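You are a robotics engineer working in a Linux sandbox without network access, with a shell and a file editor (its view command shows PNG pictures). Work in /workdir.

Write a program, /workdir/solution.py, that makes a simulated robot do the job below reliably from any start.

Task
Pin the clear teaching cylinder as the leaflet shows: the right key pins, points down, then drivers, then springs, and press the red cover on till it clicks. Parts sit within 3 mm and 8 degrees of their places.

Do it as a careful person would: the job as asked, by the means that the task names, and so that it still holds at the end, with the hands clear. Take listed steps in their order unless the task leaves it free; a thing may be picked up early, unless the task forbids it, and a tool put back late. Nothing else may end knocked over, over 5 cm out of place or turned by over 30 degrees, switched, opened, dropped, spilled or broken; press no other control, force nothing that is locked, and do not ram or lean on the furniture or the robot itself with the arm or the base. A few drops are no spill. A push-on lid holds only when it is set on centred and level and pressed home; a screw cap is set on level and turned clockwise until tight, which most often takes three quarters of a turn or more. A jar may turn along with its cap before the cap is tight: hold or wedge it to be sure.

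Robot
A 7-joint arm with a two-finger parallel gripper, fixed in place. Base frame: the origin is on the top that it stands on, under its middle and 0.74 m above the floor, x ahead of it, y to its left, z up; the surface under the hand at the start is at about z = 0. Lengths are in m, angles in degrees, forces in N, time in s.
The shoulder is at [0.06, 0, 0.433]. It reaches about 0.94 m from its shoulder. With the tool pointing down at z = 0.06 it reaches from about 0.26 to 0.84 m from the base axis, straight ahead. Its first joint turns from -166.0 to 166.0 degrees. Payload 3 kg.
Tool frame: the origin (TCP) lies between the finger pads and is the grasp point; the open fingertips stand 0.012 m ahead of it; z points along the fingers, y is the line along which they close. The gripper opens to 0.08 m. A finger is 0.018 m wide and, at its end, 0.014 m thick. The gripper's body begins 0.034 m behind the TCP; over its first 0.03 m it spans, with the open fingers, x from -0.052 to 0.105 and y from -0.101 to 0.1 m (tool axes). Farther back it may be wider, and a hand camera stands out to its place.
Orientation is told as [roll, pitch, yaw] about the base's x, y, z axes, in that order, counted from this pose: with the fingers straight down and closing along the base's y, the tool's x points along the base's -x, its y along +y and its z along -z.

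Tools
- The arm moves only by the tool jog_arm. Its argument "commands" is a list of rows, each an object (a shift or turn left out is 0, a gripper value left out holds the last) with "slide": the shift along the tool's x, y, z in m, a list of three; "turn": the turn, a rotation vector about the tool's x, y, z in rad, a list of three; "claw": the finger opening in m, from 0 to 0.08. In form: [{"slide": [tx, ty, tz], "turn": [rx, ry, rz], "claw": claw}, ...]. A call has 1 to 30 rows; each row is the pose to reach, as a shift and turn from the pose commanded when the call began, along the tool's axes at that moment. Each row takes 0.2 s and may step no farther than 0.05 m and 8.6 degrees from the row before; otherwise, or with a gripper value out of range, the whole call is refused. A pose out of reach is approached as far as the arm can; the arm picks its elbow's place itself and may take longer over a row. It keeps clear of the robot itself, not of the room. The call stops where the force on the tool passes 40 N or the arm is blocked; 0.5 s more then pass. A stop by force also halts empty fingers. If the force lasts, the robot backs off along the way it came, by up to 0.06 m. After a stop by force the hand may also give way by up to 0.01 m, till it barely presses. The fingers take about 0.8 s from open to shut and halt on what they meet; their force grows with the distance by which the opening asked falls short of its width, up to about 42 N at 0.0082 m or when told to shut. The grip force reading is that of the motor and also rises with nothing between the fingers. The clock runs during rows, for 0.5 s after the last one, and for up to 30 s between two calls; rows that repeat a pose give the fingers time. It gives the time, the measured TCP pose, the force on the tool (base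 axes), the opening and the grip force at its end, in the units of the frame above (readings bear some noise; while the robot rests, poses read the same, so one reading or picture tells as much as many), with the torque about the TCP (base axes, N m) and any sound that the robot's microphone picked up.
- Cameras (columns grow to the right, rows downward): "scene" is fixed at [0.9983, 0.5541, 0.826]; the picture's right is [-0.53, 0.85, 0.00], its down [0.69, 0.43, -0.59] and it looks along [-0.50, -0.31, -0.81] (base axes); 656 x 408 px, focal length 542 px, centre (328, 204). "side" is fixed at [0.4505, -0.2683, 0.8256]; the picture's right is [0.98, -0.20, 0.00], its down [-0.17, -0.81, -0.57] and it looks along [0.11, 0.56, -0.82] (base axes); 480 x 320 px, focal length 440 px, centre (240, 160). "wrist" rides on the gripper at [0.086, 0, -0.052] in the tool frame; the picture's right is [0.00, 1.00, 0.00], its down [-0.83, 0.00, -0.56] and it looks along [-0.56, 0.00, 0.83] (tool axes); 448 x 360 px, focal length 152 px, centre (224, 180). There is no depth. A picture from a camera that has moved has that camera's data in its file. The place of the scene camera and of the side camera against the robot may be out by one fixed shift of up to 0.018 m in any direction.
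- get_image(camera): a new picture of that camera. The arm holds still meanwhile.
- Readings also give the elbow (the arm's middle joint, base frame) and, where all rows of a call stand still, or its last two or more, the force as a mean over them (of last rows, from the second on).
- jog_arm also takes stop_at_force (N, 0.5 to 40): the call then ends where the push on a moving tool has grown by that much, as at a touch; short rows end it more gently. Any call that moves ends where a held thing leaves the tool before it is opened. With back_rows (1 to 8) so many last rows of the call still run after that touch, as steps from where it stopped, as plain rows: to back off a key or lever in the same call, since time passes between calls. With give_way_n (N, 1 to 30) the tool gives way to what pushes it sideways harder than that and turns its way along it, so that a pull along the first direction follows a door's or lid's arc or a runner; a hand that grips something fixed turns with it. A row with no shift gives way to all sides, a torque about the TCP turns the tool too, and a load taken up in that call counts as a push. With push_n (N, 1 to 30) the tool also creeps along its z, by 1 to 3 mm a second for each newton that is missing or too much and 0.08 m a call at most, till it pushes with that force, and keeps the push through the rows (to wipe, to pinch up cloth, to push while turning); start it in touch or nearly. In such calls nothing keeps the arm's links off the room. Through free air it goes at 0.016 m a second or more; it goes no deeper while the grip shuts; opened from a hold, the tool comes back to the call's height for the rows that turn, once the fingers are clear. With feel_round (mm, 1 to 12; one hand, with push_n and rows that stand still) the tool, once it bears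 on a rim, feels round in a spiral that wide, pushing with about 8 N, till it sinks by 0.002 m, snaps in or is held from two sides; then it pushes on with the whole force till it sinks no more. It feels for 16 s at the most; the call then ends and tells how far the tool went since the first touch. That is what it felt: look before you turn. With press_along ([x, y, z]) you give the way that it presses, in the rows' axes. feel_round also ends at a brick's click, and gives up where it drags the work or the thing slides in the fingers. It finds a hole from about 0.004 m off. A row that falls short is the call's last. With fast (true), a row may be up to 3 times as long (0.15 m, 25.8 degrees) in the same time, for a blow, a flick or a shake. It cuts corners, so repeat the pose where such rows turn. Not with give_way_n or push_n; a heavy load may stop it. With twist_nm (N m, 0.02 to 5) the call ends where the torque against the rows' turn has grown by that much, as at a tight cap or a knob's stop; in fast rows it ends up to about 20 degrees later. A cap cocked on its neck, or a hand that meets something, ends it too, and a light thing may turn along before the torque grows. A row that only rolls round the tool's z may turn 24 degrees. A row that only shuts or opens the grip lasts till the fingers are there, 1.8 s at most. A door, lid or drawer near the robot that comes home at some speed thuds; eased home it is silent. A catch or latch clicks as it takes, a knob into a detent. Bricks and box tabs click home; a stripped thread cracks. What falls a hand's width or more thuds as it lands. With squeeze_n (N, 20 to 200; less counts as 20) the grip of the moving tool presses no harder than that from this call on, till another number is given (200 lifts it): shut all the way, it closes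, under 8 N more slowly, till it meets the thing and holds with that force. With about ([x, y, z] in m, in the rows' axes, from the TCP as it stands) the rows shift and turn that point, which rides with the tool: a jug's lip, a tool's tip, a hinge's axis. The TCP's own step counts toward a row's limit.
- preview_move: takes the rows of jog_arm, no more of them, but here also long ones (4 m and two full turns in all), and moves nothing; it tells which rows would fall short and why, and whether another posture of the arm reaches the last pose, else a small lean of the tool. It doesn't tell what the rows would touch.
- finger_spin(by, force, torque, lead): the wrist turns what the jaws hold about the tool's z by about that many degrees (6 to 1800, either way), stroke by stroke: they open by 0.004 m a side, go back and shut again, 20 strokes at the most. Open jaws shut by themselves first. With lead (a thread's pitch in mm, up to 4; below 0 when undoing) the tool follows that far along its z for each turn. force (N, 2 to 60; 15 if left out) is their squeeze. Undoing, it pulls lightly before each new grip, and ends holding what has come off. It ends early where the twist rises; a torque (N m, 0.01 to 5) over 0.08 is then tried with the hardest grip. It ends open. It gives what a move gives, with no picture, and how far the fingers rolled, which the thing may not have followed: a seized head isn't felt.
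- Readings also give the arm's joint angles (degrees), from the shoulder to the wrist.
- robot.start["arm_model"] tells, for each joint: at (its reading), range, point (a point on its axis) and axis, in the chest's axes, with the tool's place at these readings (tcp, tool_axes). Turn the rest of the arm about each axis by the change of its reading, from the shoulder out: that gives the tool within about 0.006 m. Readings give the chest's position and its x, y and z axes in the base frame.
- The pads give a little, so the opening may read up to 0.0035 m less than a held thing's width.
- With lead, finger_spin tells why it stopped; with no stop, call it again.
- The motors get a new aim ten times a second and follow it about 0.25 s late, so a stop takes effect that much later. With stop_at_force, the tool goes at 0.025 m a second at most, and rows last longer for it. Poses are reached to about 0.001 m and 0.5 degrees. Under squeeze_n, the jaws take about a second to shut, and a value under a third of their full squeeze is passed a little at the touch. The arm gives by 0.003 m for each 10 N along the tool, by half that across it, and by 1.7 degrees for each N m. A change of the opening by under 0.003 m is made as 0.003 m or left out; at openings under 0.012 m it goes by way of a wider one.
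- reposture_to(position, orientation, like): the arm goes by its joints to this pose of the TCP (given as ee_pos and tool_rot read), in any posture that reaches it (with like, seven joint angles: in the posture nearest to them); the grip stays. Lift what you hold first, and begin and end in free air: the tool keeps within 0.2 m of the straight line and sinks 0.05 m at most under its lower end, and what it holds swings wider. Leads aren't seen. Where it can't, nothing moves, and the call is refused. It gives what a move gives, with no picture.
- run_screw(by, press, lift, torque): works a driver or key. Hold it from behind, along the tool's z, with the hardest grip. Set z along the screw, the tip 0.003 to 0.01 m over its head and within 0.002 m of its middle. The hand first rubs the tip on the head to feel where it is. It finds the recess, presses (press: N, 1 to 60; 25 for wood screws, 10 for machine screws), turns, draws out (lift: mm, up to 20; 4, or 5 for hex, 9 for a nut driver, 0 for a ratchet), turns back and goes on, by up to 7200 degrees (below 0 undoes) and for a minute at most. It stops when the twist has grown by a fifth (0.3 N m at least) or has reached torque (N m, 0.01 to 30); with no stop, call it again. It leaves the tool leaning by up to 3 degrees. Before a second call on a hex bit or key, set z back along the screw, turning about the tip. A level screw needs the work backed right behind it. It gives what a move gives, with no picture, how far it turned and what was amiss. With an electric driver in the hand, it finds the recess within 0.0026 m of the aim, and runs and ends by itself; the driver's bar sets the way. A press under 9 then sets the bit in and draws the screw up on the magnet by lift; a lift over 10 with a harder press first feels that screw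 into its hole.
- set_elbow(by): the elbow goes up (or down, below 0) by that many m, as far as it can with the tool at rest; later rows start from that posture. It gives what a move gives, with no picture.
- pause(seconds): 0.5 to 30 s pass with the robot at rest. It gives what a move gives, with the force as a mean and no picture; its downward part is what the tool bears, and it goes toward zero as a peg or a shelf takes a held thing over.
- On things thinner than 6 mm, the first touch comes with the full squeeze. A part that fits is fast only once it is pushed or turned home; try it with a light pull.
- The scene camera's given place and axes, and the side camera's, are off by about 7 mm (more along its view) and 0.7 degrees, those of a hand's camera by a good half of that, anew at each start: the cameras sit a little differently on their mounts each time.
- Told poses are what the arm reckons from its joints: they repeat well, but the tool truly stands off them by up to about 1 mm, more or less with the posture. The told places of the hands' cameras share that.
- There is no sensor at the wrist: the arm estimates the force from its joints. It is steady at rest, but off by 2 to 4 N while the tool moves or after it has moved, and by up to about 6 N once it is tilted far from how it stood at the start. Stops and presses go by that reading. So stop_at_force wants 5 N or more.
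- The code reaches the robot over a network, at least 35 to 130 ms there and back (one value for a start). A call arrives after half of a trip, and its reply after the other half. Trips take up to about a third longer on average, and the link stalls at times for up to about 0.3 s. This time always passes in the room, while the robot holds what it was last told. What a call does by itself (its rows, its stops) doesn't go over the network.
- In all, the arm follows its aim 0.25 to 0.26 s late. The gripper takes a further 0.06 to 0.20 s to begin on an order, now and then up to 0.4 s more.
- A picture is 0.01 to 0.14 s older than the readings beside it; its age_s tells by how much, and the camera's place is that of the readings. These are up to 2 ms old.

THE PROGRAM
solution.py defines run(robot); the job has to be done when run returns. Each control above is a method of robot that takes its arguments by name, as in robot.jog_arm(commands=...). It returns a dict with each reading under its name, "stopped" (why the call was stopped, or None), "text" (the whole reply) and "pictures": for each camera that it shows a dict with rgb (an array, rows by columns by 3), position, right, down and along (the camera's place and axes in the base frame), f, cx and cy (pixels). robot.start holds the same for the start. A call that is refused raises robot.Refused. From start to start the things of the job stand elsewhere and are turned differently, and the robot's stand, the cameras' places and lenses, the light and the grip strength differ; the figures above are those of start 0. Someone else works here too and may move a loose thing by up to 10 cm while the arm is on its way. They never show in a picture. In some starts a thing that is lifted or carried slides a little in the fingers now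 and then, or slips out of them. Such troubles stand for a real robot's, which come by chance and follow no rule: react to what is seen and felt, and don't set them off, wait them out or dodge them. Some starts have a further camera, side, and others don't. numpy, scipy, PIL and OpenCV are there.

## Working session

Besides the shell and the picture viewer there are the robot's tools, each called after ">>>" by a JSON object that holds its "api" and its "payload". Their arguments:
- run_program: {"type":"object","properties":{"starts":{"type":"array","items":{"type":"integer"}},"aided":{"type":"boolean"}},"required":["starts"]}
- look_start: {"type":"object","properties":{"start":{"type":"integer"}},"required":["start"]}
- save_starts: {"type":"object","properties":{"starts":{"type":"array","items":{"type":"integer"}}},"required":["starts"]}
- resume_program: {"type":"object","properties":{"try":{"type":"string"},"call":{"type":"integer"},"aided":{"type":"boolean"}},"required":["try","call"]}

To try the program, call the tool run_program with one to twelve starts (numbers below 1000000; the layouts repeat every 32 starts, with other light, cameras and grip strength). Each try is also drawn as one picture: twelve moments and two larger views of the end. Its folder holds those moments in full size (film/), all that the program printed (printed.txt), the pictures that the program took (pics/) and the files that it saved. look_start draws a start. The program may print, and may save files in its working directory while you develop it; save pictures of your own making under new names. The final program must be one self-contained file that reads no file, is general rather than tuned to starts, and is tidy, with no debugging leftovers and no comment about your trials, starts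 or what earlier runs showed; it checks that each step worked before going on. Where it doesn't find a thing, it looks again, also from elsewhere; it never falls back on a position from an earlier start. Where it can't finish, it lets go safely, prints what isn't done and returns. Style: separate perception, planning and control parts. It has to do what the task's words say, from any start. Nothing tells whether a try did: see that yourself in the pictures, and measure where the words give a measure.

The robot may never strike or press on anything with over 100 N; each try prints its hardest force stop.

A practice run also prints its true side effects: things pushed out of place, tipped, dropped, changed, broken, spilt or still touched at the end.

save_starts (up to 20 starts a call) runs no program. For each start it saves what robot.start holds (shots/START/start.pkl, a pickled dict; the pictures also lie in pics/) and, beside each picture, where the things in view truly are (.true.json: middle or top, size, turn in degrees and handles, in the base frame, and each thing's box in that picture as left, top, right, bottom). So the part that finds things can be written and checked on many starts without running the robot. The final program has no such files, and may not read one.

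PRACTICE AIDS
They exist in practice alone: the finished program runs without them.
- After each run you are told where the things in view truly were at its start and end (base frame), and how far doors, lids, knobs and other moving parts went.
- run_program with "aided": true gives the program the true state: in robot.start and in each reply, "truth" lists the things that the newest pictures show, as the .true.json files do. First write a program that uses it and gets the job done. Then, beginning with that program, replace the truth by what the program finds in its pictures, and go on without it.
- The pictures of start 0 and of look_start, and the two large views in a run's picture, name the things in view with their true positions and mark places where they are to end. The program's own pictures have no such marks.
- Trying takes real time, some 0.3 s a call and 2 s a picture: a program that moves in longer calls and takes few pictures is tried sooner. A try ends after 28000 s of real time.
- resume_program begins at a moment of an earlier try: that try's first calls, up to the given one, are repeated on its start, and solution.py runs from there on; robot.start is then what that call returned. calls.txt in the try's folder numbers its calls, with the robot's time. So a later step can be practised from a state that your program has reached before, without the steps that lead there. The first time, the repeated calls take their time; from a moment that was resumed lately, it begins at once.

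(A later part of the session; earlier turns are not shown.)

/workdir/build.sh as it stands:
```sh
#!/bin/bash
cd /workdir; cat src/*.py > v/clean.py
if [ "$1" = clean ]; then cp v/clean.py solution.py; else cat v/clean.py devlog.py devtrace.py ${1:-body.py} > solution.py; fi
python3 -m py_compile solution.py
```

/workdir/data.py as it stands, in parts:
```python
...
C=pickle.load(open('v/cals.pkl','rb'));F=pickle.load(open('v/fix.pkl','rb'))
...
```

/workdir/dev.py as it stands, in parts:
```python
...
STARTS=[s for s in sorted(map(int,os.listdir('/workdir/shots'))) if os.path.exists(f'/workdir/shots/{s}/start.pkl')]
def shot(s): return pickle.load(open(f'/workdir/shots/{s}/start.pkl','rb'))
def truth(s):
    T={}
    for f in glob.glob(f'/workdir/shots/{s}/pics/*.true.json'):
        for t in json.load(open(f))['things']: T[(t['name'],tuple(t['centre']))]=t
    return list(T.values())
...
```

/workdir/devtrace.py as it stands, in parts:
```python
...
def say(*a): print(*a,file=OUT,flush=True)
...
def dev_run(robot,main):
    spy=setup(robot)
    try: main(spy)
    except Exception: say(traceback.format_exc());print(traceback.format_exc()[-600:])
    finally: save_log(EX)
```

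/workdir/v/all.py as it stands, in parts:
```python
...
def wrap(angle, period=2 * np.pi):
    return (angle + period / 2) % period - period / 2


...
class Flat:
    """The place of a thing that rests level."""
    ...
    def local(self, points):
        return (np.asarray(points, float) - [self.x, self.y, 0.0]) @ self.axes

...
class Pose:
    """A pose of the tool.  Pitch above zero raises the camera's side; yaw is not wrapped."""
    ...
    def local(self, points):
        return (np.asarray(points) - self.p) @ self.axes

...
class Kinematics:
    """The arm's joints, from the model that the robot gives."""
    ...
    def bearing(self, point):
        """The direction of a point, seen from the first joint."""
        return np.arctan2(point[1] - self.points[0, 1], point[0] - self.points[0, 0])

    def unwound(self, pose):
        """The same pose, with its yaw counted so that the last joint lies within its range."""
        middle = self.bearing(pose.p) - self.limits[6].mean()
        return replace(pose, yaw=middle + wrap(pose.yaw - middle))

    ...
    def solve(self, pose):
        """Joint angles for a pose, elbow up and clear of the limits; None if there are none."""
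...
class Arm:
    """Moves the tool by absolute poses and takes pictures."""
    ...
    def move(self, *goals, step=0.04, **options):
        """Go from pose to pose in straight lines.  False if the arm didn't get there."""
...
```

```bash
cd /workdir && cat devlog.py devtrace.py data.py rep.py t35.py mont.py sh.py; ls runs
```

```text
# ---- dev only ----
import pickle,re
LOG=[]
class Spy:
    def __init__(s,r):
        s._r=r; s.start=r.start; s.Refused=r.Refused; s.last=r.start; s.truth=r.start.get('truth'); s.tag=''; s.n=0
        s.f=open('spy.txt','w'); s.hard=''
    def __getattr__(s,n):
        f=getattr(s._r,n)
        def call(**kw):
            s.n+=1
            r=f(**kw)
            if r.get('truth') is not None: s.truth=r['truth']
            if n=='get_image':
                p=dict(r['pictures'][kw['camera']]); p.update(cam=kw['camera'],truth=r.get('truth'),tag=s.tag,call=s.n,**{k:s.last.get(k) for k in('ee_pos','tool_rot','finger_gap','time','joint angles')})
                LOG.append(p); print(s.n,'img',len(LOG)-1,s.tag,file=s.f,flush=True)
            elif 'ee_pos' in r:
                s.last=r
                x=[l for l in r['text'].split('\n') if not re.match('time|ee_pos|tool_rot|force|ft_t|finger_gap|gripper_f|joint|elbow|chest|mean f|hardest|stops so',l)]
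                h=' '.join(l for l in r['text'].split('\n') if re.match('hardest|stops so',l))
                if h!=s.hard: x.append('HARD '+h); s.hard=h
                print(s.n,n[:3],s.tag,r['time'],r['ee_pos'],r['tool_rot'],r['force'],r['finger_gap'],r['joint angles'],{k:v for k,v in kw.items() if k not in('commands','press_along')} or '',*[l[:90] for l in x],file=s.f,flush=True)
            return r
        return call
def save_log(extra=None):
    for p in LOG:
        if not isinstance(p['rgb'],bytes): p['rgb']=cv2.imencode('.png',p['rgb'])[1].tobytes()
    pickle.dump((LOG,extra),open('log.pkl','wb'))


import functools,traceback
OUT=open('out.txt','w');EX={}
def fmt(x):
    if isinstance(x,Part): return '%s%s(%s %.2f)'%(x.kind,'' if x.stands else '_%.0f'%np.degrees(np.arctan2(x.axis[1],x.axis[0])),' '.join('%.1f'%v for v in x.centre*1e3),x.score)
    if isinstance(x,Option): return 'opt[%s %s g%.0f]'%(fmt(x.part),fmt(x.pose),x.gap*1e3)
    if isinstance(x,Pose): return 'P(%s|%.0f %.0f %.0f)'%(' '.join('%.1f'%v for v in x.p*1e3),*np.degrees([x.yaw,x.pitch,x.roll]))
    if isinstance(x,Flat): return 'F(%.1f %.1f %.1f)'%(x.x*1e3,x.y*1e3,np.degrees(x.yaw))
    if isinstance(x,Solid): return 'S(%s|%s)'%(' '.join('%.1f'%v for v in x.centre*1e3),' '.join('%.1f'%v for v in Rotation.from_matrix(x.axes).as_euler('xyz',degrees=True)))
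    if isinstance(x,(list,tuple)): return '['+' '.join(map(fmt,x))+']' if len(x)<4 and not any(isinstance(y,dict) for y in x) else '[%d]'%len(x)
    if isinstance(x,(View,Bench)): return ''
    if isinstance(x,float): return '%.4f'%x
    return str(x)[:60]
def say(*a): print(*a,file=OUT,flush=True)
DEPTH=[]
def trace(cls,name,spy,quiet=False):
    f=getattr(cls,name)
    @functools.wraps(f)
    def g(self,*a,**k):
        DEPTH.append(name);spy.tag='/'.join(DEPTH);n=spy.n
        try: r=f(self,*a,**k)
        finally: DEPTH.pop();spy.tag='/'.join(DEPTH)
        if not(quiet and r): say(' '*len(DEPTH)+name,'#%d-%d'%(n,spy.n),*map(fmt,a),'->',fmt(r),*EXTRA.get(name,lambda *_:())(self,spy,a,r))
        return r
    setattr(cls,name,g)
def near_truth(spy,p):
    T=spy.truth or []
    if not T: return None
    return min(T,key=lambda t:np.linalg.norm(np.array(t['centre'])-p))
def x_app(j,spy,a,r):
    t=r and near_truth(spy,r.part.centre)
    return ('err',((r.part.centre-t['centre'])@r.pose.axes*1e3).round(1),t['name'][:6]) if t else ()
def x_sur(j,spy,a,r):
    b=j.bench;f=lambda p:p and (p.x,p.y,p.yaw)
    EX.update(mount=j.arm.mount,cyl=f(b.cylinder),leaflet=f(b.leaflet),trays=[f(t) for t in b.trays],strips=[f(t) for t in b.strips]);EX.setdefault('cover',f(b.cover))
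    return [fmt(b.cylinder),fmt(b.cover),len(b.trays),len(b.strips),*map(fmt,b.parts)]
def x_cyl(j,spy,a,r):
    T=[t for t in spy.truth or [] if t['centre'][2]>.135 and j.arm.gap<.016]
    return [fmt(j.bench.cylinder),*['inhand %s tilt %s'%((j.arm.pose.local(t['centre'])*1e3).round(1),t['tilt']) for t in T]]
def x_arm(arm,spy,a,r): return [fmt(arm.pose),arm.reading['force'],str(arm.reading['stopped'])[:60]]
EXTRA=dict(approach=x_app,survey=x_sur,check_cylinder=x_cyl,feel_round=x_arm,lower=x_arm,move=x_arm)
def setup(robot):
    spy=Spy(robot)
    for n,f in list(vars(Job).items()):
        if callable(f) and n not in('__init__','planner','holds','work'): trace(Job,n,spy,n in('travel','rise','choose'))
    trace(Arm,'feel_round',spy);trace(Arm,'lower',spy,True);trace(Arm,'move',spy,True)
    return spy
def dev_run(robot,main):
    spy=setup(robot)
    try: main(spy)
    except Exception: say(traceback.format_exc());print(traceback.format_exc()[-600:])
    finally: save_log(EX)
from dev import *
def tpose(p): r,pi,y=np.radians(p['tool_rot']);return Pose(np.array(p['ee_pos']),y,pi,r)
def hv(p,m): return hand_view(p,tpose(p),p['finger_gap'],m)
C=pickle.load(open('v/cals.pkl','rb'));F=pickle.load(open('v/fix.pkl','rb'))
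C2=pickle.load(open('v/cals2.pkl','rb')) if os.path.exists('v/cals2.pkl') else {}
def tpart(t):
    k=t['name'].split()[0];k={'brass':'driver','pin':'spring'}.get(k,k)
    p=Part(k,np.array(t['centre']),score=1.)
    if t['tilt']>20: p.axis=heading(np.radians(t["yaw"]+90))
    return p
def tparts(T): return [tpart(t) for t in T if 'cover' not in t['name']]
def survey(s):
    d,m,c=C[s];f=F[s];L,_=load(d)
    B=Bench(Flat(*c),Flat(*f['leaflet']),[Flat(*t) for t in f['trays']],[Flat(*t) for t in f['strips']],Flat(*f['cover']),tparts(truth(s)))
    W=[p for p in L if p['cam']=='wrist']
    V=[hv(p,m) for p in W]
    return B,V,W
def decoys(B):
    t=B.trays[0]
    if t.local([B.cylinder.x,B.cylinder.y,0])[1]<0: t=t.reversed()
    return [Part('orange',t.at([-.066,.027,.004+.0095])),Part('pink',t.at([.044,-.022,.004+.0185]))]
def full(s,run='011'):
    L,E=load(f'runs/{run}_start{s}')
    B=Bench(Flat(*E['cyl']),Flat(*E['leaflet']),[Flat(*t) for t in E['trays']],[Flat(*t) for t in E['strips']],None,tparts(truth(s)))
    m,c=C2[s,run];B.cylinder=Flat(*c)
    return B,[p for p in L if p['cam']=='wrist'],m
def jobrun(run,s):
    L,E=load(f'runs/{run}_start{s}');f=lambda x:x and Flat(*x)
    return Bench(f(E['cyl']),f(E['leaflet']),[f(t) for t in E['trays']],[f(t) for t in E['strips']],f(E.get('cover'))),L,E['mount']
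def calls(L,a,b): return [p for p in L if a<p['call']<=b and p['cam']=='wrist']
def draw(v,parts,half=45,at=None):
    im=np.clip(v.rgb,0,255).astype(np.uint8);k=4;im=cv2.resize(im,None,fx=k,fy=k,interpolation=cv2.INTER_CUBIC)
    for p,c in zip(parts,((255,0,255),(0,255,0),(0,255,255))):
        pts=p.solid.at(p.corners()) if isinstance(p,Part) else p.at(COVER_CORNERS)
        cv2.polylines(im,[cv2.convexHull(((v.project(pts)+.5)*k).round().astype(np.int32))],True,c)
    x,y=(v.project(parts[0].centre if at is None else at)*k).astype(int);h=half*k
    im=cv2.copyMakeBorder(im,h,h,h,h,cv2.BORDER_CONSTANT);return im[max(y,0):y+2*h,max(x,0):x+2*h]
import sys,re,glob
# compact report of a run: rep.py 012 [start]
for d in sorted(glob.glob(f'runs/{sys.argv[1]}_start'+(sys.argv[2] if sys.argv[2:] else '*'))):
    o=open(d+'/out.txt').read().split('\n');sp=open(d+'/spy.txt').read().split('\n')
    c=lambda r:sum(bool(re.search(r,l)) for l in o)
    print(d[5:],'fill',c(r'^fill'),'feel',c('feel_round'),'survey',c(r'^ *survey'),'appNone',c('approach .*-> None'),'pickNone',c('pick .*-> None'),'insF',c('insert .*-> False'),'isinF',c('is_in .*-> False'),'travelF',c('travel .*-> False'),'moveF',c(' move .*-> False'),'elbow',sum(' set ' in l[:9] for l in sp),'heard',[(l.split()[0],re.findall('heard: (\w+)',l)[0]) for l in sp if 'heard' in l],'hard',re.findall(r'(\d+), the hardest at (\d+)',''.join(sp))[-1:],'left',[l.split()[0] for l in sp if re.search('slid|slip|left the|leaves',l)],[l for l in o if 'Error' in l or 'GaveUp:' in l])
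from data import *
import time
for s in C:
    B,V,W=survey(s);K=Kinematics(shot(s));B.parts+=decoys(B);o=[];t0=time.time()
    for p in B.parts[:-2]:
        P=Planner(K,B,p);g=P.grasp(p,2)
        if g is None: o.append(p.kind+' NONE');continue
        vp=P.viewpoint(p.centre,g.pose.yaw,.16)
        x=(round(np.degrees(g.pose.pitch)),round(g.gap*1e3),bool(P.in_sight(g.pose,p)),vp and round(np.degrees(wrap(vp.yaw-g.pose.yaw))),vp and round(float(vp.p[2]),2))
        if x!=(0,28,True,0,.16): o.append('%s%s%s'%(p.kind[:2],'' if p.stands else '_',x))
    B.parts=decoys(B);P=Planner(K,B,B.cover);g=P.cover_grasp()
    print(s,'%.1f'%(time.time()-t0),*o,'cover',g and (np.degrees(g.pose.pitch).round(),(B.cover.local(g.pose.p)[0]*1e3).round()))
import sys
from PIL import Image, ImageDraw
def mont(files,dst,cols,s=1.0,labels=None):
    ims=[Image.open(f).convert('RGB') if isinstance(f,str) else Image.fromarray(f) for f in files]
    ims=[i.resize((int(i.width*s),int(i.height*s)),Image.LANCZOS) for i in ims]
    w=max(i.width for i in ims);h=max(i.height for i in ims)
    rows=(len(ims)+cols-1)//cols
    M=Image.new('RGB',(w*cols,h*rows))
    for k,i in enumerate(ims):
        M.paste(i,((k%cols)*w,(k//cols)*h))
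        l=labels[k] if labels else (files[k] if isinstance(files[k],str) else str(k))
        ImageDraw.Draw(M).text(((k%cols)*w+3,(k//cols)*h+3),str(l)[-44:],fill=(255,255,0))
    M.save(dst)
if __name__=='__main__':
    mont(sys.argv[4:],sys.argv[1],int(sys.argv[2]),float(sys.argv[3]))
from dev import *
# usage: sh.py run cols scale x0 y0 x1 y1 tagregex
import re
a=sys.argv;L,_=load(int(a[1]) if a[1].isdigit() else a[1]);x0,y0,x1,y1=map(int,a[4:8])
S=[(i,p) for i,p in enumerate(L) if re.fullmatch(a[8],p['tag']) and p['cam']==(a[9] if len(a)>9 else 'wrist')]
mont([p['rgb'][y0:y1,x0:x1] for i,p in S],'v/a.png',int(a[2]),float(a[3]),['%d %s'%(i,p['tag']) for i,p in S])
003_start14
004_start0
005_start0
006_start0
007_start1
007_start10
007_start13
007_start14
008_start15
008_start16
008_start17
008_start20
008_start21
008_start38
008_start4
008_start8
009_start0
010_start0
011_start0
011_start16
011_start20
011_start21
012_start1
012_start10
```

View /workdir/start0/pics/000_scene.png

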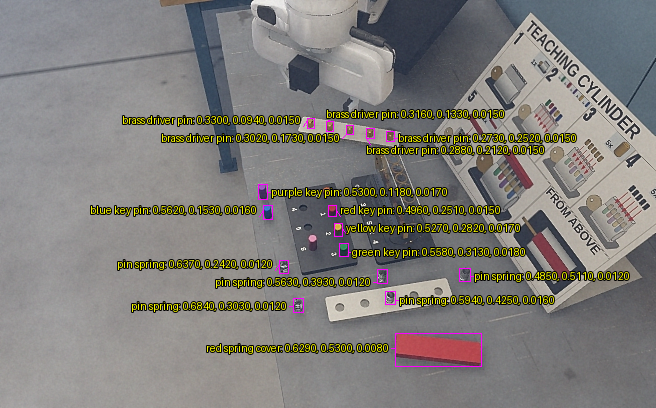

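```bash
cd /workdir && cat dev.py; ls shots; python3 t35.py; ls runs/012_start1; cat body_a2.py
```

```text
import glob,os,pickle,json,sys,types
src=''.join(open(f).read() for f in sorted(glob.glob('/workdir/src/*.py')))
exec(compile(src,'/workdir/v/all.py','exec'))
open('/workdir/v/all.py','w').write(src)
from mont import mont
np.set_printoptions(precision=4,suppress=True,linewidth=160)
STARTS=[s for s in sorted(map(int,os.listdir('/workdir/shots'))) if os.path.exists(f'/workdir/shots/{s}/start.pkl')]
def shot(s): return pickle.load(open(f'/workdir/shots/{s}/start.pkl','rb'))
def truth(s):
    T={}
    for f in glob.glob(f'/workdir/shots/{s}/pics/*.true.json'):
        for t in json.load(open(f))['things']: T[(t['name'],tuple(t['centre']))]=t
    return list(T.values())
def load(run):
    d=glob.glob(f'/workdir/runs/{run:03d}_*')[0] if isinstance(run,int) else run
    L,extra=pickle.load(open(d+'/log.pkl','rb'))
    for p in L: p['rgb']=cv2.imdecode(np.frombuffer(p['rgb'],np.uint8),1)
    return L,extra
0
1
10
11
12
13
14
15
16
17
18
19
2
20
21
3
38
4
5
7
8
9
1 1.8 gr(0, 28, True, 0, 0.19) sp(0, 28, True, 60, 0.16) sp(0, 28, True, 30, 0.16) ye(0, 28, True, 0, 0.19) dr(0, 28, True, -30, 0.16) cover (np.float64(-10.0), np.float64(36.0))
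10 6.4 gr(0, 28, True, 0, 0.19) sp(0, 28, True, 60, 0.16) re(0, 28, True, 0, 0.19) dr(7, 28, True, 0, 0.16) dr(15, 28, True, 0, 0.16) sp(-7, 28, True, 0, 0.16) dr(15, 28, True, 0, 0.16) sp(7, 28, True, 0, 0.16) dr(-7, 28, True, 0, 0.16) sp_(30, 28, True, 0, 0.16) cover (np.float64(0.0), np.float64(0.0))
13 3.9 sp(0, 28, True, 30, 0.16) re(0, 28, True, 0, 0.19) sp(-7, 28, True, 60, 0.16) dr(15, 28, True, 0, 0.16) sp_(-15, 28, True, 0, 0.16) ye(0, 28, True, 0, 0.19) dr(-25, 28, True, 90, 0.16) sp(-7, 28, True, 0, 0.19) dr(-15, 28, True, 0, 0.16) cover (np.float64(-20.0), np.float64(-3.0))
14 3.1 gr(-7, 28, True, 0, 0.19) re(-7, 28, True, 0, 0.19) ye(-7, 28, True, 0, 0.19) dr(-7, 28, True, 0, 0.16) dr(-7, 28, True, -60, 0.16) sp_(22, 28, True, 0, 0.16) cover (np.float64(0.0), np.float64(0.0))
15 1.9 gr(0, 28, True, 0, 0.19) sp(0, 28, True, 60, 0.16) ye(0, 28, True, 0, 0.19) dr(7, 28, True, 0, 0.16) cover (np.float64(0.0), np.float64(0.0))
16 1.9 gr(-7, 28, True, 0, 0.19) re(-7, 28, True, 0, 0.19) ye(-7, 28, True, 0, 0.16) dr(7, 28, True, 0, 0.16) sp_(-22, 28, True, 0, 0.19) cover (np.float64(10.0), np.float64(1.0))
17 5.9 gr(-7, 28, True, 0, 0.19) dr(-7, 28, True, 90, 0.16) re(-7, 28, True, 0, 0.19) dr(0, 28, True, 30, 0.16) dr(0, 28, True, 30, 0.16) sp(7, 28, True, 0, 0.16) ye(-7, 28, True, 0, 0.19) dr(0, 28, True, -60, 0.16) sp(-15, 28, True, 0, 0.16) cover (np.float64(0.0), np.float64(0.0))
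20 4.1 dr(0, 28, True, 0, 0.19) sp_(37, 28, True, 0, 0.16) re(-7, 28, True, 0, 0.19) sp(7, 28, True, 0, 0.16) ye(-7, 28, True, 0, 0.19) sp(7, 28, True, 0, 0.16) cover (np.float64(0.0), np.float64(0.0))
21 2.9 sp(0, 28, True, 30, 0.16) sp(0, 28, True, 30, 0.16) sp(0, 28, True, 60, 0.16) sp(0, 28, True, 0, 0.19) cover None
38 7.4 gr(-7, 28, True, 0, 0.19) sp(0, 28, True, 60, 0.16) re(-7, 28, True, 0, 0.19) dr(-7, 28, True, 0, 0.16) ye(-7, 28, True, 0, 0.19) dr(-15, 28, True, -90, 0.16) sp_(22, 28, True, 0, 0.16) dr(15, 28, True, 0, 0.16) cover (np.float64(0.0), np.float64(0.0))
4 2.1 sp(0, 28, True, 60, 0.16) re(0, 28, True, 0, 0.19) cover None
8 2.9 gr(0, 28, True, 0, 0.19) re(-7, 28, True, 0, 0.19) ye(0, 28, True, 0, 0.19) sp(25, 28, True, 0, 0.16) cover (np.float64(-10.0), np.float64(-1.0))
calls.txt
film
film.png
log.pkl
out.txt
pics
printed.txt
solution.py
spy.txt
def tpart(t):
    k=t['name'].split()[0];k={'brass':'driver','pin':'spring'}.get(k,k)
    p=Part(k,np.array(t['centre']))
    if t['tilt']>20: p.axis=heading(np.radians(t['yaw']+90))
    return p
def run(robot):
    robot=Spy(robot);arm=Arm(robot);K=arm.kinematics
    try: job(robot,arm,K)
    finally: save_log(EX)
EX={}
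def job(robot,arm,K):
    out=open('out.txt','w')
    def say(*a): print(*a,file=out,flush=True)
    def go(*p,tag='',**kw):
        ok=arm.move(*p,**kw);robot.tag=tag
        say('  go',tag,ok,((arm.pose.p-p[-1].p)*1e3).round(1),np.degrees(Rotation.from_matrix(p[-1].axes.T@arm.pose.axes).as_rotvec()).round(1),arm.reading['joint angles'][2],'F',arm.reading['force'],'gap',arm.gap,[l for l in arm.reading['text'].split('\n') if 'heard' in l],arm.reading['stopped'])
        return ok
    scene=View(robot.start['pictures']['scene'])
    c=search_cylinder(scene,scene.on_level(scene.centre,0.05),0.4)[0][1]
    arm.move(arm.pose.at_height(max(.31,arm.pose.p[2])),rest=0)
    b=K.bearing(c.at([0,0,0]))
    go(K.unwound(Pose(c.at([0,0,.30]),b)),tag='over',rest=2)
    v=arm.look();pics=[]
    c=search_cylinder(v,[c.x,c.y],0.12)[0][1]
    B=Bench(c);B.leaflet=find_leaflet([v,scene],[c.x,c.y])
    for d,u,w in((-90,0,0),(0,0,0),(90,0,0),(180,0,0),(0,-.12,-.08),(0,.0,-.16),(0,.15,-.1),(0,.15,.04)):
        go(K.unwound(Pose(c.at([u,w,.2]),b+np.radians(d))),tag='cal',rest=2)
        pics.append(robot.get_image(camera='wrist')['pictures']['wrist'])
    m=np.zeros(6)
    for it in range(3):
        V=[hand_view(p,m,0.08) for p in pics[:(10 if it else 4)]]
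        F=[fit_cylinder(v,c,0.004 if it else 0.016,it==0) for v in V]
        m,c,res=calibrate_mount([v for v,f in zip(V,F) if f],[f[1] for f in F if f],c)
    arm.mount=m;B.cylinder=c;V=[hand_view(p,m,.08) for p in pics]
    for v in V: v.hide(leaflet_corners(B.leaflet,.015))
    B.trays,B.strips=find_holders(V,c);B.cover=search_cover(V,[c.x,c.y])
    f=lambda p:(p.x,p.y,p.yaw)
    EX.update(mount=m,cyl=f(c),leaflet=f(B.leaflet),trays=[f(t) for t in B.trays],strips=[f(t) for t in B.strips])
    def parts():
        robot.tag='scene';robot.get_image(camera='scene');T=list(robot.truth)
        B.parts=[tpart(t) for t in T if 'cover' not in t['name'] and -.01<t['centre'][2]<.04]
        return T
    heard=lambda:[l for l in arm.reading['text'].split('\n') if 'heard' in l]
    for n,kind in enumerate(KEY_PINS+('driver',)*5+('spring',)*5):
      k=n%5
      for attempt in range(3):
        parts()
        cand=[p for p in B.parts if p.kind==kind]
        if not cand: say('NONE',kind);break
        p=min(cand,key=lambda p:p.stands);P=Planner(K,B,p);o=P.standing_grasp(p) if p.stands else P.lying_grasp(p)
        if o is None: say('NOGRASP');break
        g,gap=o.pose,o.gap;p=o.part or p
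        say(n,kind,p.centre,p.stands,np.degrees([g.yaw,g.pitch]).round(),gap)
        for z in(.16,.19):
          above=K.unwound(replace(g,pitch=0.0).placing(CAMERA_PLACE,p.centre).at_height(z))
          if P.is_free(above):
            go(*(P.route(arm.pose,above) or [above]),tag=f'above {n}',claw=gap);arm.look();break
        go(*(P.route(arm.pose,g.at_height(TRAVEL_Z)) or [g.at_height(TRAVEL_Z)]),g.moved(.03*UP),tag=f'pre {n}',claw=gap);arm.look()
        q=min((tpart(t) for t in robot.truth if 'cover' not in t['name']),key=lambda q:np.linalg.norm(q.centre-p.centre))
        if np.linalg.norm(q.centre-p.centre)>.002:
            say('MOVED',q);go(g.at_height(TRAVEL_Z));continue
        go(g,tag=f'down {n}',stop_at_force=8,step=.005)
        arm.grip(0.0,squeeze_n=25 if p.stands else 35);held=Part(kind,arm.pose.local(p.centre),p.axis@arm.pose.axes);say('  gap',arm.gap,arm.reading['gripper_force'])
        if not p.stands: robot.tag=f'grip {n}';arm.look()
        go(g.moved(.02*UP),g.at_height(TRAVEL_Z),tag=f'lift {n}')
        if arm.gap<.008: say('LOST',arm.reading['text']);arm.look();continue
        ins=P.over_chamber(k,held,g)
        go(*(P.route(arm.pose,ins.at_height(TRAVEL_Z)) or [ins.at_height(TRAVEL_Z)]),ins.moved(.012*UP),tag=f'hover {n}');v=arm.look()
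        if arm.gap<.008: say('LOST',arm.reading['text']);go(arm.pose.at_height(TRAVEL_Z));continue
        say('  true in hand',[(arm.pose.local(t['centre'])-held.centre).round(4)*1e3 for t in robot.truth if t['centre'][2]>.135])
        r=fit_cylinder(v,B.cylinder,.005) if ins.pitch>-.6 else None
        if r: say('  cyl',(B.cylinder.local([r[0].x,r[0].y,0])*1e3).round(1),len(r[1].local));B.cylinder=r[0]
        ins=ins.placing(held.foot,B.cylinder.at(chamber(k)))
        go(ins.moved(.003*UP),tag='near')
        zz=TOP_Z+tips_below(ins.pitch)
        if not go(ins.at_height(zz+.0015),tag=f'in {n}',stop_at_force=5,step=.0015):
            t0=arm.reading['time'];arm.follow([arm.pose]*3,push_n=6,feel_round=4,press_along=(arm.pose.axes.T@-UP).tolist())
            say('  feel',((arm.pose.p-ins.at_height(zz).p)@ins.axes*1e3).round(1),round(arm.reading['time']-t0,1),arm.reading['stopped'])
        arm.look()
        arm.grip(.021);say('  open',heard());robot.tag=f'open {n}';arm.look()
        go(ins.at_height(TRAVEL_Z),tag=f'after {n}');arm.look()
        break
    def cover():
        t=[t for t in parts() if 'cover' in t['name']][0];say(t)
        B.cover=Flat(*t['centre'][:2],np.radians(t['yaw']));return Planner(K,B,B.cover)
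    for attempt in range(3):
        P=cover();o=P.cover_grasp();far=o is None;o=o or P.cover_grasp(True);g=o.pose
        go(*P.route(arm.pose,g.at_height(.14)),tag='cover above',claw=o.gap);arm.look()
        go(g.moved(.04*UP),tag='cover pre');arm.look()
        go(g,stop_at_force=8,step=.005);arm.grip(0,squeeze_n=25);say(arm.gap);robot.tag='cover grip';arm.look()
        if not far: break
        go(g.moved(-.055*heading(K.bearing(g.p))),tag='cover drag',step=.01);arm.look();arm.grip(o.gap);go(arm.pose.at_height(.15))
    top=arm.pose.local(B.cover.at([0,0,0]))
    go(g.at_height(TRAVEL_Z),tag='cover lift');arm.look()
    hs=[K.unwound(Pose(UP,B.cylinder.yaw+a,g.pitch).placing(top,B.cylinder.at([0,0,TOP_Z]))) for a in(0,np.pi)]
    h=min((h for h in hs if P.reaches(h)),key=lambda q:abs(q.yaw-g.yaw))
    go(*P.route(arm.pose,h.moved(.03*UP)),h.moved(.012*UP),tag='cover hover');arm.look();cover()
    go(h.moved(-.016*UP),tag='cover down',stop_at_force=6,step=.0015);say(arm.pose.p-h.p);arm.look();cover()
    arm.grip(.046);go(h.at_height(.2),tag='cover set');arm.look();cover()
    arm.grip(0.0);pr=Pose(B.cylinder.at([0,0,.165]),h.yaw)
    go(pr,tag='cover over')
    for F in (6,15,25,35):
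        go(pr.at_height(.125),tag='cover push',stop_at_force=F,step=.001);say(arm.reading['text']);cover()
        go(pr)
    go(h.at_height(.2),tag='end');arm.look();cover()
```

```bash
cd /workdir && cat > t37.py <<'E'
from data import *
for s in STARTS:
    T=[t for t in truth(s) if 'cover' in t['name']];K=Kinematics(shot(s))
    if not T: print(s,'none');continue
    t=T[0];c=np.array(t['centre']);b=K.bearing(c)
    print(s,c,'r %.3f'%np.hypot(*c[:2]),'yaw-bearing %.0f'%np.degrees(wrap(np.radians(t['yaw'])-b,np.pi)),'straight down ok',[K.solve(K.unwound(Pose(np.r_[c[:2],z],np.radians(t['yaw'])))) is not None for z in(.016,.1,.18)], (Flat(*C[s][2]).local(c)).round(3) if s in C else '')
print(shot(0)['arm_model'])
E
python3 t37.py; cat runs/011_start21/out.txt | tail -30
```

```text
0 [0.629 0.53  0.008] r 0.823 yaw-bearing 73 straight down ok [False, True, True] 
1 [ 0.847 -0.27   0.008] r 0.889 yaw-bearing -3 straight down ok [False, False, False] [ 0.282 -0.056  0.008]
2 [0.159 0.764 0.008] r 0.780 yaw-bearing 66 straight down ok [True, True, True] 
3 [0.708 0.441 0.008] r 0.834 yaw-bearing -70 straight down ok [False, True, True] 
4 [0.685 0.513 0.008] r 0.856 yaw-bearing -12 straight down ok [False, False, False] [0.282 0.043 0.008]
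5 [0.672 0.544 0.008] r 0.865 yaw-bearing -82 straight down ok [False, False, False] 
7 [0.634 0.521 0.008] r 0.821 yaw-bearing -20 straight down ok [False, True, True] 
8 [0.653 0.513 0.008] r 0.830 yaw-bearing -48 straight down ok [False, True, True] [0.259 0.066 0.008]
9 [ 0.854 -0.236  0.008] r 0.886 yaw-bearing 47 straight down ok [False, False, False] 
10 [0.694 0.354 0.008] r 0.779 yaw-bearing -58 straight down ok [True, True, True] [ 0.226 -0.126  0.008]
11 [0.19  0.783 0.008] r 0.806 yaw-bearing 87 straight down ok [False, True, True] 
12 [0.617 0.524 0.008] r 0.809 yaw-bearing -55 straight down ok [True, True, True] 
13 [0.153 0.811 0.008] r 0.825 yaw-bearing 22 straight down ok [False, False, False] [ 0.296 -0.038  0.008]
14 [0.707 0.368 0.008] r 0.797 yaw-bearing -87 straight down ok [True, True, True] [ 0.245 -0.125  0.008]
15 [ 0.776 -0.199  0.008] r 0.801 yaw-bearing 53 straight down ok [True, True, True] [0.261 0.016 0.008]
16 [0.721 0.435 0.008] r 0.842 yaw-bearing -62 straight down ok [False, True, True] [ 0.253 -0.037  0.008]
17 [0.043 0.407 0.008] r 0.409 yaw-bearing -14 straight down ok [True, True, True] [ 0.267 -0.142  0.008]
18 [0.723 0.388 0.008] r 0.821 yaw-bearing -33 straight down ok [True, True, True] 
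19 [0.66  0.501 0.008] r 0.829 yaw-bearing -20 straight down ok [False, True, True] 
20 [0.243 0.319 0.008] r 0.401 yaw-bearing 7 straight down ok [True, True, True] [ 0.292 -0.153  0.008]
21 [0.628 0.605 0.008] r 0.872 yaw-bearing 79 straight down ok [False, False, False] [0.257 0.048 0.008]
38 [ 0.782 -0.055  0.008] r 0.784 yaw-bearing 76 straight down ok [True, True, True] [0.267 0.059 0.008]
{'at': [26.95, 3.37, 1.02, 134.91, -0.16, 41.72, 28.13], 'range': [[-164.0, 164.0], [-99.0, 99.0], [-164.0, 164.0], [6.0, 174.0], [-164.0, 164.0], [-33.0, 179.0], [-209.0, 119.0]], 'point': [[0.06, 0.0, 0.0], [0.06, 0.0, 0.0], [0.0766, 0.0084, 0.3155], [0.1493, 0.047, 0.3106], [0.4293, 0.196, 0.0789], [0.4293, 0.196, 0.0789], [0.5069, 0.2373, -0.0281]], 'axis': [[0.0, 0.0, 1.0], [-0.4532, 0.8914, 0.0], [0.0524, 0.0266, 0.9983], [-0.469, 0.8832, 0.001], [0.5874, 0.3128, -0.7464], [-0.4708, 0.8822, -0.0008], [0.0003, -0.0007, -1.0]], 'slides': [False, False, False, False, False, False, False], 'tcp': [0.507, 0.2373, -0.1281], 'tool_axes': [[-1.0, 0.0007, -0.0003], [0.0007, 1.0, -0.0007], [0.0003, -0.0007, -1.0]]}
  open []
  go after 12 True [-0.4 -0.6  0. ] [ 0.3 -0.1  0.1] 27.3 F [0.3, -0.9, -0.4] gap 0.0213 [] None
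13 spring [0.603 0.479 0.016] True [210.   0.] 0.028
  go above 13 True [ 0.2  0.3 -0.3] [-0.1 -0.4 -0.2] 37.7 F [1.3, -0.2, -1.8] gap 0.0282 [] None
  go pre 13 True [0.2 0.2 0.5] [0.1 0.5 0.3] 31.2 F [1.3, -0.2, -0.8] gap 0.0282 [] None
  go down 13 True [ 0.4 -0.3  0.1] [-0.2  0.1 -0.2] 30.1 F [2.6, 0.6, -2.1] gap 0.0282 [] None
  gap 0.0134 23.0
  go lift 13 True [0.7 0.6 0.2] [ 0.2 -0.2 -0.2] 36.4 F [2.1, -0.4, -1.8] gap 0.0134 [] None
  go hover 13 True [-0.4  0.2  0. ] [-0.1  0.  -0.1] 25.3 F [1.6, -0.3, -1.2] gap 0.0134 [] None
  true in hand [array([-0.1,  0.1,  0. ])]
  cyl [-0.1 -0.   0. ] 187
  go near True [ 0.4  0.3 -0.2] [-0.1 -0.   0.4] 24.6 F [0.6, -0.4, -1.5] gap 0.0134 [] None
  go in 13 True [-0.5  0.5  0.7] [ 0.1 -0.  -0.1] 23.9 F [0.8, 2.9, -1.5] gap 0.0134 [] None
  open []
  go after 13 True [-0.   0.2 -0.3] [ 0.1 -0.  -0.1] 26.7 F [0.7, -0.3, -0.5] gap 0.0214 [] None
14 spring [0.466 0.534 0.012] True [142.  -7.] 0.028
  go above 14 True [0.3 0.5 0.4] [-0.2 -0.   0.2] 28.8 F [0.2, -0.1, -0.8] gap 0.0284 [] None
  go pre 14 True [-0.1  0.2 -0.9] [ 0.1 -0.  -0.1] 25.8 F [-0.6, 0.8, -2.0] gap 0.0284 [] None
  go down 14 True [ 0.5 -0.4  0.8] [ 0.1 -0.  -0.1] 24.7 F [0.9, -0.5, -0.8] gap 0.0284 [] None
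  gap 0.0134 23.2
  go lift 14 True [-0.4  0.2  0.4] [-0.2  0.1  0. ] 32.2 F [0.3, 1.7, -1.7] gap 0.0134 [] None
  go hover 14 True [ 0.2  0.1 -1.1] [-0.1  0.1  0.2] 30.7 F [1.3, 1.1, -0.2] gap 0.0134 [] None
  true in hand [array([-0. , -0.4, -0.1])]
  cyl [0.3 0.1 0. ] 189
  go near True [-0.3 -0.1  0.6] [ 0.2 -0.2 -0.4] 30.4 F [0.9, 0.5, 0.9] gap 0.0134 [] None
  go in 14 False [-0.1 -0.   8.8] [ 0.3 -0.2  0.2] 30.1 F [0.0, -0.5, 0.8] gap 0.0134 [] stopped in row 5: the force on the tool changed by as much as was asked; the commanded pose now lies on the row's line, as far along as the tool got
  feel [-2.2  0.4  0.1] 4.9 stopped in row 3: it sank and bears again, or is held from two sides; the commanded pose is now the measured one
  open []
  go after 14 True [-0.1 -0.1  0.6] [0.2 0.  0.1] 32.1 F [0.9, 0.9, -2.6] gap 0.0214 [] None
{'name': 'red spring cover', 'centre': [0.628, 0.605, 0.008], 'size': [0.131, 0.033, 0.016], 'yaw': 126.0, 'tilt': 0, 'foot_top_z': [0.0, 0.016]}
```

```bash
cd /workdir && sed -n 40,75p runs/012_start10/spy.txt | cut -c1-150; ls runs/009_start0 runs/010_start0; cat runs/010_start0/printed.txt | head -60 | cut -c1-220
```

```text
40 jog fill/insert/lower/move 73.7 [0.4152, 0.2532, 0.1419] [0.1, 0.1, 135.3] [1.1, -0.7, -1.8] 0.0135 [31.0, 19.2, 3.5, 147.8, -5.6, 13.1, -95.6] {'s
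41 jog fill/insert 75.1 [0.4152, 0.2532, 0.1419] [0.1, 0.1, 135.3] [0.9, -0.7, -1.8] 0.0216 [31.0, 19.2, 3.5, 147.8, -5.6, 13.1, -95.6] 
42 jog fill/insert/rise/move 76.1 [0.4152, 0.253, 0.1796] [0.1, 0.1, 135.3] [0.2, -0.4, -3.0] 0.0216 [29.3, 12.3, 5.5, 149.1, -4.0, 18.7, -96.9] 
43 img 16 fill/is_in
44 jog fill/approach/travel/move 77.3 [0.4449, 0.2535, 0.1903] [0.1, 0.1, 134.9] [-0.6, -0.6, -2.4] 0.0286 [27.5, 13.2, 5.3, 144.7, -3.5, 22.2, -98.9]
45 img 17 fill/approach
46 jog fill/approach/travel/move 78.8 [0.5051, 0.1924, 0.1792] [-0.2, -0.3, 134.9] [-0.4, -0.3, -2.0] 0.0286 [19.2, 17.6, 3.8, 140.0, -2.2, 22.4, -110
47 jog fill/approach/travel/move 80.1 [0.505, 0.1936, 0.061] [0.3, 0.1, 135.0] [0.0, -1.2, -2.4] 0.0286 [22.3, 37.2, 0.6, 133.8, -3.8, 9.2, -108.5] 
48 img 18 fill/approach
49 jog fill/pick/lower/move 83.2 [0.5042, 0.1926, 0.0252] [-0.1, -0.2, 135.0] [0.6, -0.9, -2.4] 0.0286 [21.6, 43.3, 1.0, 131.1, -4.3, 5.7, -108.5] {'s
50 jog fill/pick 84.5 [0.5042, 0.1926, 0.0252] [-0.1, -0.2, 135.0] [0.6, -1.0, -2.3] 0.0135 [21.6, 43.3, 1.0, 131.1, -4.3, 5.7, -108.5] {'squeeze_n': 
51 jog fill/pick/move 86.5 [0.5034, 0.1923, 0.1799] [-0.1, -0.3, 135.0] [-0.4, -0.3, -3.1] 0.0135 [20.0, 17.3, 3.1, 140.3, -1.7, 22.5, -110.5] 
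52 jog fill/insert/travel/move 87.9 [0.431, 0.2683, 0.1795] [0.0, 0.1, 135.0] [-0.5, 0.2, -1.2] 0.0135 [29.4, 14.7, 5.7, 145.1, -4.3, 20.3, -95.9] 
53 img 19 fill/insert
54 jog fill/insert/lower/move 90.5 [0.4309, 0.2682, 0.1529] [-0.1, 0.1, 135.0] [-0.1, 0.5, -1.5] 0.0132 [30.0, 19.2, 4.9, 144.4, -5.9, 16.5, -94.8] {'
55 jog fill/insert/lower/move 93.0 [0.4304, 0.2685, 0.1454] [0.0, -0.6, 135.0] [-0.6, -0.4, -1.1] 0.0132 [29.0, 20.5, 5.7, 144.0, -5.1, 15.7, -95.7] {
56 jog fill/insert/feel_round 95.4 [0.4298, 0.2682, 0.1404] [0.0, -0.5, 134.9] [-0.2, -0.5, -0.5] 0.0135 [29.3, 21.3, 5.4, 144.0, -5.6, 14.9, -95.2] {
57 jog fill/insert 96.4 [0.4298, 0.2681, 0.1404] [0.0, -0.5, 134.9] [-0.1, -0.7, -1.6] 0.0213 [29.3, 21.3, 5.3, 144.0, -5.6, 15.0, -95.2] 
58 jog fill/insert/rise/move 97.3 [0.4298, 0.268, 0.18] [0.0, -0.5, 134.9] [-0.6, -0.3, -1.7] 0.0213 [27.6, 14.5, 7.5, 145.3, -3.9, 20.4, -96.4] 
59 img 20 fill/is_in
60 jog fill/approach/travel/move 100.7 [0.6905, 0.2171, 0.1798] [0.0, -0.4, 44.9] [-0.1, -0.8, -1.9] 0.0284 [29.7, 40.4, -11.8, 99.5, 11.9, 41.0, -33.
61 jog fill/approach/travel/move 101.6 [0.6902, 0.2169, 0.1598] [0.0, 0.4, 45.0] [-0.5, -0.3, -2.5] 0.0284 [29.5, 42.8, -11.5, 98.5, 11.8, 40.3, -33.1
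62 img 21 fill/approach
63 jog fill/approach/travel/rise/move 102.7 [0.6901, 0.2169, 0.181] [0.0, 0.3, 45.0] [0.1, -0.4, -1.8] 0.0284 [29.7, 40.4, -11.8, 99.2, 11.2, 41.9, -3
64 jog fill/approach/travel/move 104.0 [0.6294, 0.1561, 0.1792] [-0.1, 0.1, 45.0] [0.3, -0.2, -1.8] 0.0284 [27.9, 30.3, -12.3, 117.9, 11.1, 32.9, -37.
65 jog fill/approach/travel/move 105.4 [0.6296, 0.1559, 0.0667] [0.2, -0.1, 45.1] [0.7, -0.3, -0.9] 0.0284 [25.4, 45.5, -8.8, 112.5, 16.5, 23.1, -41.1
66 img 22 fill/approach
67 jog fill/pick/lower/move 108.5 [0.6297, 0.1566, 0.0322] [0.2, 0.0, 45.1] [0.7, -1.0, -1.9] 0.0284 [24.3, 50.6, -7.4, 109.7, 16.8, 20.8, -41.3] {'st
68 jog fill/pick 110.0 [0.6298, 0.1567, 0.0324] [-0.2, 0.2, 45.1] [0.5, -1.0, -1.7] 0.0135 [24.8, 50.6, -7.9, 109.6, 16.5, 20.9, -40.8] {'squeeze_n': 
69 jog fill/pick/move 112.0 [0.6298, 0.1567, 0.1808] [-0.2, 0.3, 45.1] [0.3, -0.7, -2.7] 0.0135 [28.3, 30.3, -12.7, 117.8, 11.1, 33.2, -37.1] 
70 jog fill/insert/travel/move 115.2 [0.446, 0.283, 0.1799] [0.0, -0.1, 134.9] [0.8, -1.2, -1.8] 0.0135 [28.4, 16.9, 7.0, 141.1, -5.1, 22.2, -95.0] 
71 img 23 fill/insert
72 jog fill/insert/lower/move 117.4 [0.4453, 0.284, 0.1635] [-0.4, 0.2, 134.9] [0.7, -0.5, -1.3] 0.0135 [29.3, 19.5, 6.1, 141.0, -6.7, 19.4, -93.5] {'
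73 jog fill/insert/lower/move 121.5 [0.4447, 0.2833, 0.1416] [0.0, 0.6, 134.9] [-0.3, -0.7, -1.1] 0.0135 [30.4, 23.0, 4.8, 140.1, -8.5, 17.0, -91.9] {
74 jog fill/insert 123.0 [0.4449, 0.2833, 0.1416] [0.3, 0.3, 134.9] [-0.3, -0.9, -1.2] 0.0216 [29.8, 23.1, 5.3, 139.8, -8.0, 17.6, -92.5] 
75 jog fill/insert/rise/move 124.0 [0.445, 0.2832, 0.1799] [0.3, 0.3, 134.8] [0.1, -1.1, -1.1] 0.0216 [28.2, 16.9, 7.3, 141.1, -6.4, 22.6, -93.8] 
runs/009_start0:
calls.txt
film
film.png
log.pkl
out.txt
pics
printed.txt
solution.py

runs/010_start0:
calls.txt
film
film.png
log.pkl
out.txt
pics
printed.txt
solution.py
```

```bash
cd /workdir && cat > body_n.py <<'E'
def main(r):
    arm=Arm(r);arm.move(Pose(np.array([.5,.1,.25]),0.))
    def rd(): return np.r_[np.array(arm.reading['ee_pos'])*1e3,arm.reading['tool_rot']]
    def raw(rows,**k): arm.reading=r.jog_arm(commands=[dict(slide=[-a[0]/1e3,a[1]/1e3,-a[2]/1e3],turn=[0,0,-np.radians(a[3])]) for a in rows],**k)
    cmd=rd()
    for name,steps,rep,k in (('zero',[(0,0,0,0)]*3,1,{}),('x.1',[(.1,0,0,0)]*5,1,{}),('x.3',[(.3,0,0,0)]*5,1,{}),('y.5',[(0,.5,0,0)]*5,1,{}),('z-1',[(0,0,-1,0)]*5,1,{}),('z-3',[(0,0,-3,0)]*5,1,{}),('z-3 rep',[(0,0,-3,0)]*5,6,{}),('z-3 stop',[(0,0,-3,0)]*5,2,dict(stop_at_force=8)),('yaw.3',[(0,0,0,.3)]*5,1,{}),('x20',[(20,0,0,0)]*5,1,{})):
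        say(name)
        for s in steps:
            raw([s]*rep,**k);cmd=cmd+np.r_[s[:3],0,0,s[3]];say('  ',(rd()-cmd).round(1),arm.reading['joint angles'])
    say('push')
    for i in range(4):
        raw([(0,0,0,0)]*3,push_n=3);say('  ',(rd()-cmd).round(1),arm.reading['time'],arm.reading['stopped'])
def run(robot): dev_run(robot,main)
E
./build.sh body_n.py
```

```text
(no output)
```

>>> {"api": "run_program", "payload": {"starts": [0], "aided": true}}

```text
start 0: the program ran to its end; ended at 50 s after 53 calls; force stops 0; side effects: none; picture: runs/013_start0/film.png
truly, at the start (base frame, m): green key pin middle [0.558, 0.313, 0.018], turned 45.0 degrees; brass driver pin middle [0.33, 0.094, 0.015], turned 20.0 degrees; pin spring middle [0.684, 0.303, 0.012], turned 45.0 degrees; red key pin middle [0.496, 0.251, 0.015], turned 45.0 degrees; brass driver pin middle [0.316, 0.133, 0.015], turned 20.0 degrees; pin spring middle [0.637, 0.242, 0.012], turned 179.0 degrees; purple key pin middle [0.53, 0.118, 0.017], turned 90.0 degrees; brass driver pin middle [0.302, 0.173, 0.015], turned 20.0 degrees; pin spring middle [0.594, 0.425, 0.016], turned 42.0 degrees; yellow key pin middle [0.527, 0.282, 0.017], turned 45.0 degrees; brass driver pin middle [0.288, 0.212, 0.015], turned 20.0 degrees; pin spring middle [0.563, 0.393, 0.012], turned -92.0 degrees; blue key pin middle [0.562, 0.153, 0.016], turned -22.0 degrees; brass driver pin middle [0.273, 0.252, 0.015], turned 20.0 degrees; pin spring middle [0.485, 0.511, 0.012], turned -103.0 degrees; red spring cover middle [0.629, 0.53, 0.008], turned 116.0 degrees
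truly, at the end (base frame, m): green key pin middle [0.558, 0.313, 0.018], turned 45.0 degrees; brass driver pin middle [0.33, 0.094, 0.015], turned 20.0 degrees; pin spring middle [0.684, 0.303, 0.012], turned 45.0 degrees; red key pin middle [0.496, 0.251, 0.015], turned 45.0 degrees; brass driver pin middle [0.316, 0.133, 0.015], turned 20.0 degrees; pin spring middle [0.637, 0.242, 0.012], turned 179.0 degrees; purple key pin middle [0.53, 0.118, 0.017], turned 90.0 degrees; brass driver pin middle [0.302, 0.173, 0.015], turned 20.0 degrees; pin spring middle [0.594, 0.425, 0.016], turned 42.0 degrees; yellow key pin middle [0.527, 0.282, 0.017], turned 45.0 degrees; brass driver pin middle [0.288, 0.212, 0.015], turned 20.0 degrees; pin spring middle [0.563, 0.393, 0.012], turned -92.0 degrees; blue key pin middle [0.562, 0.153, 0.016], turned -22.0 degrees; brass driver pin middle [0.273, 0.252, 0.015], turned 20.0 degrees; pin spring middle [0.485, 0.511, 0.012], turned -103.0 degrees; red spring cover middle [0.629, 0.53, 0.008], turned 116.0 degrees
```

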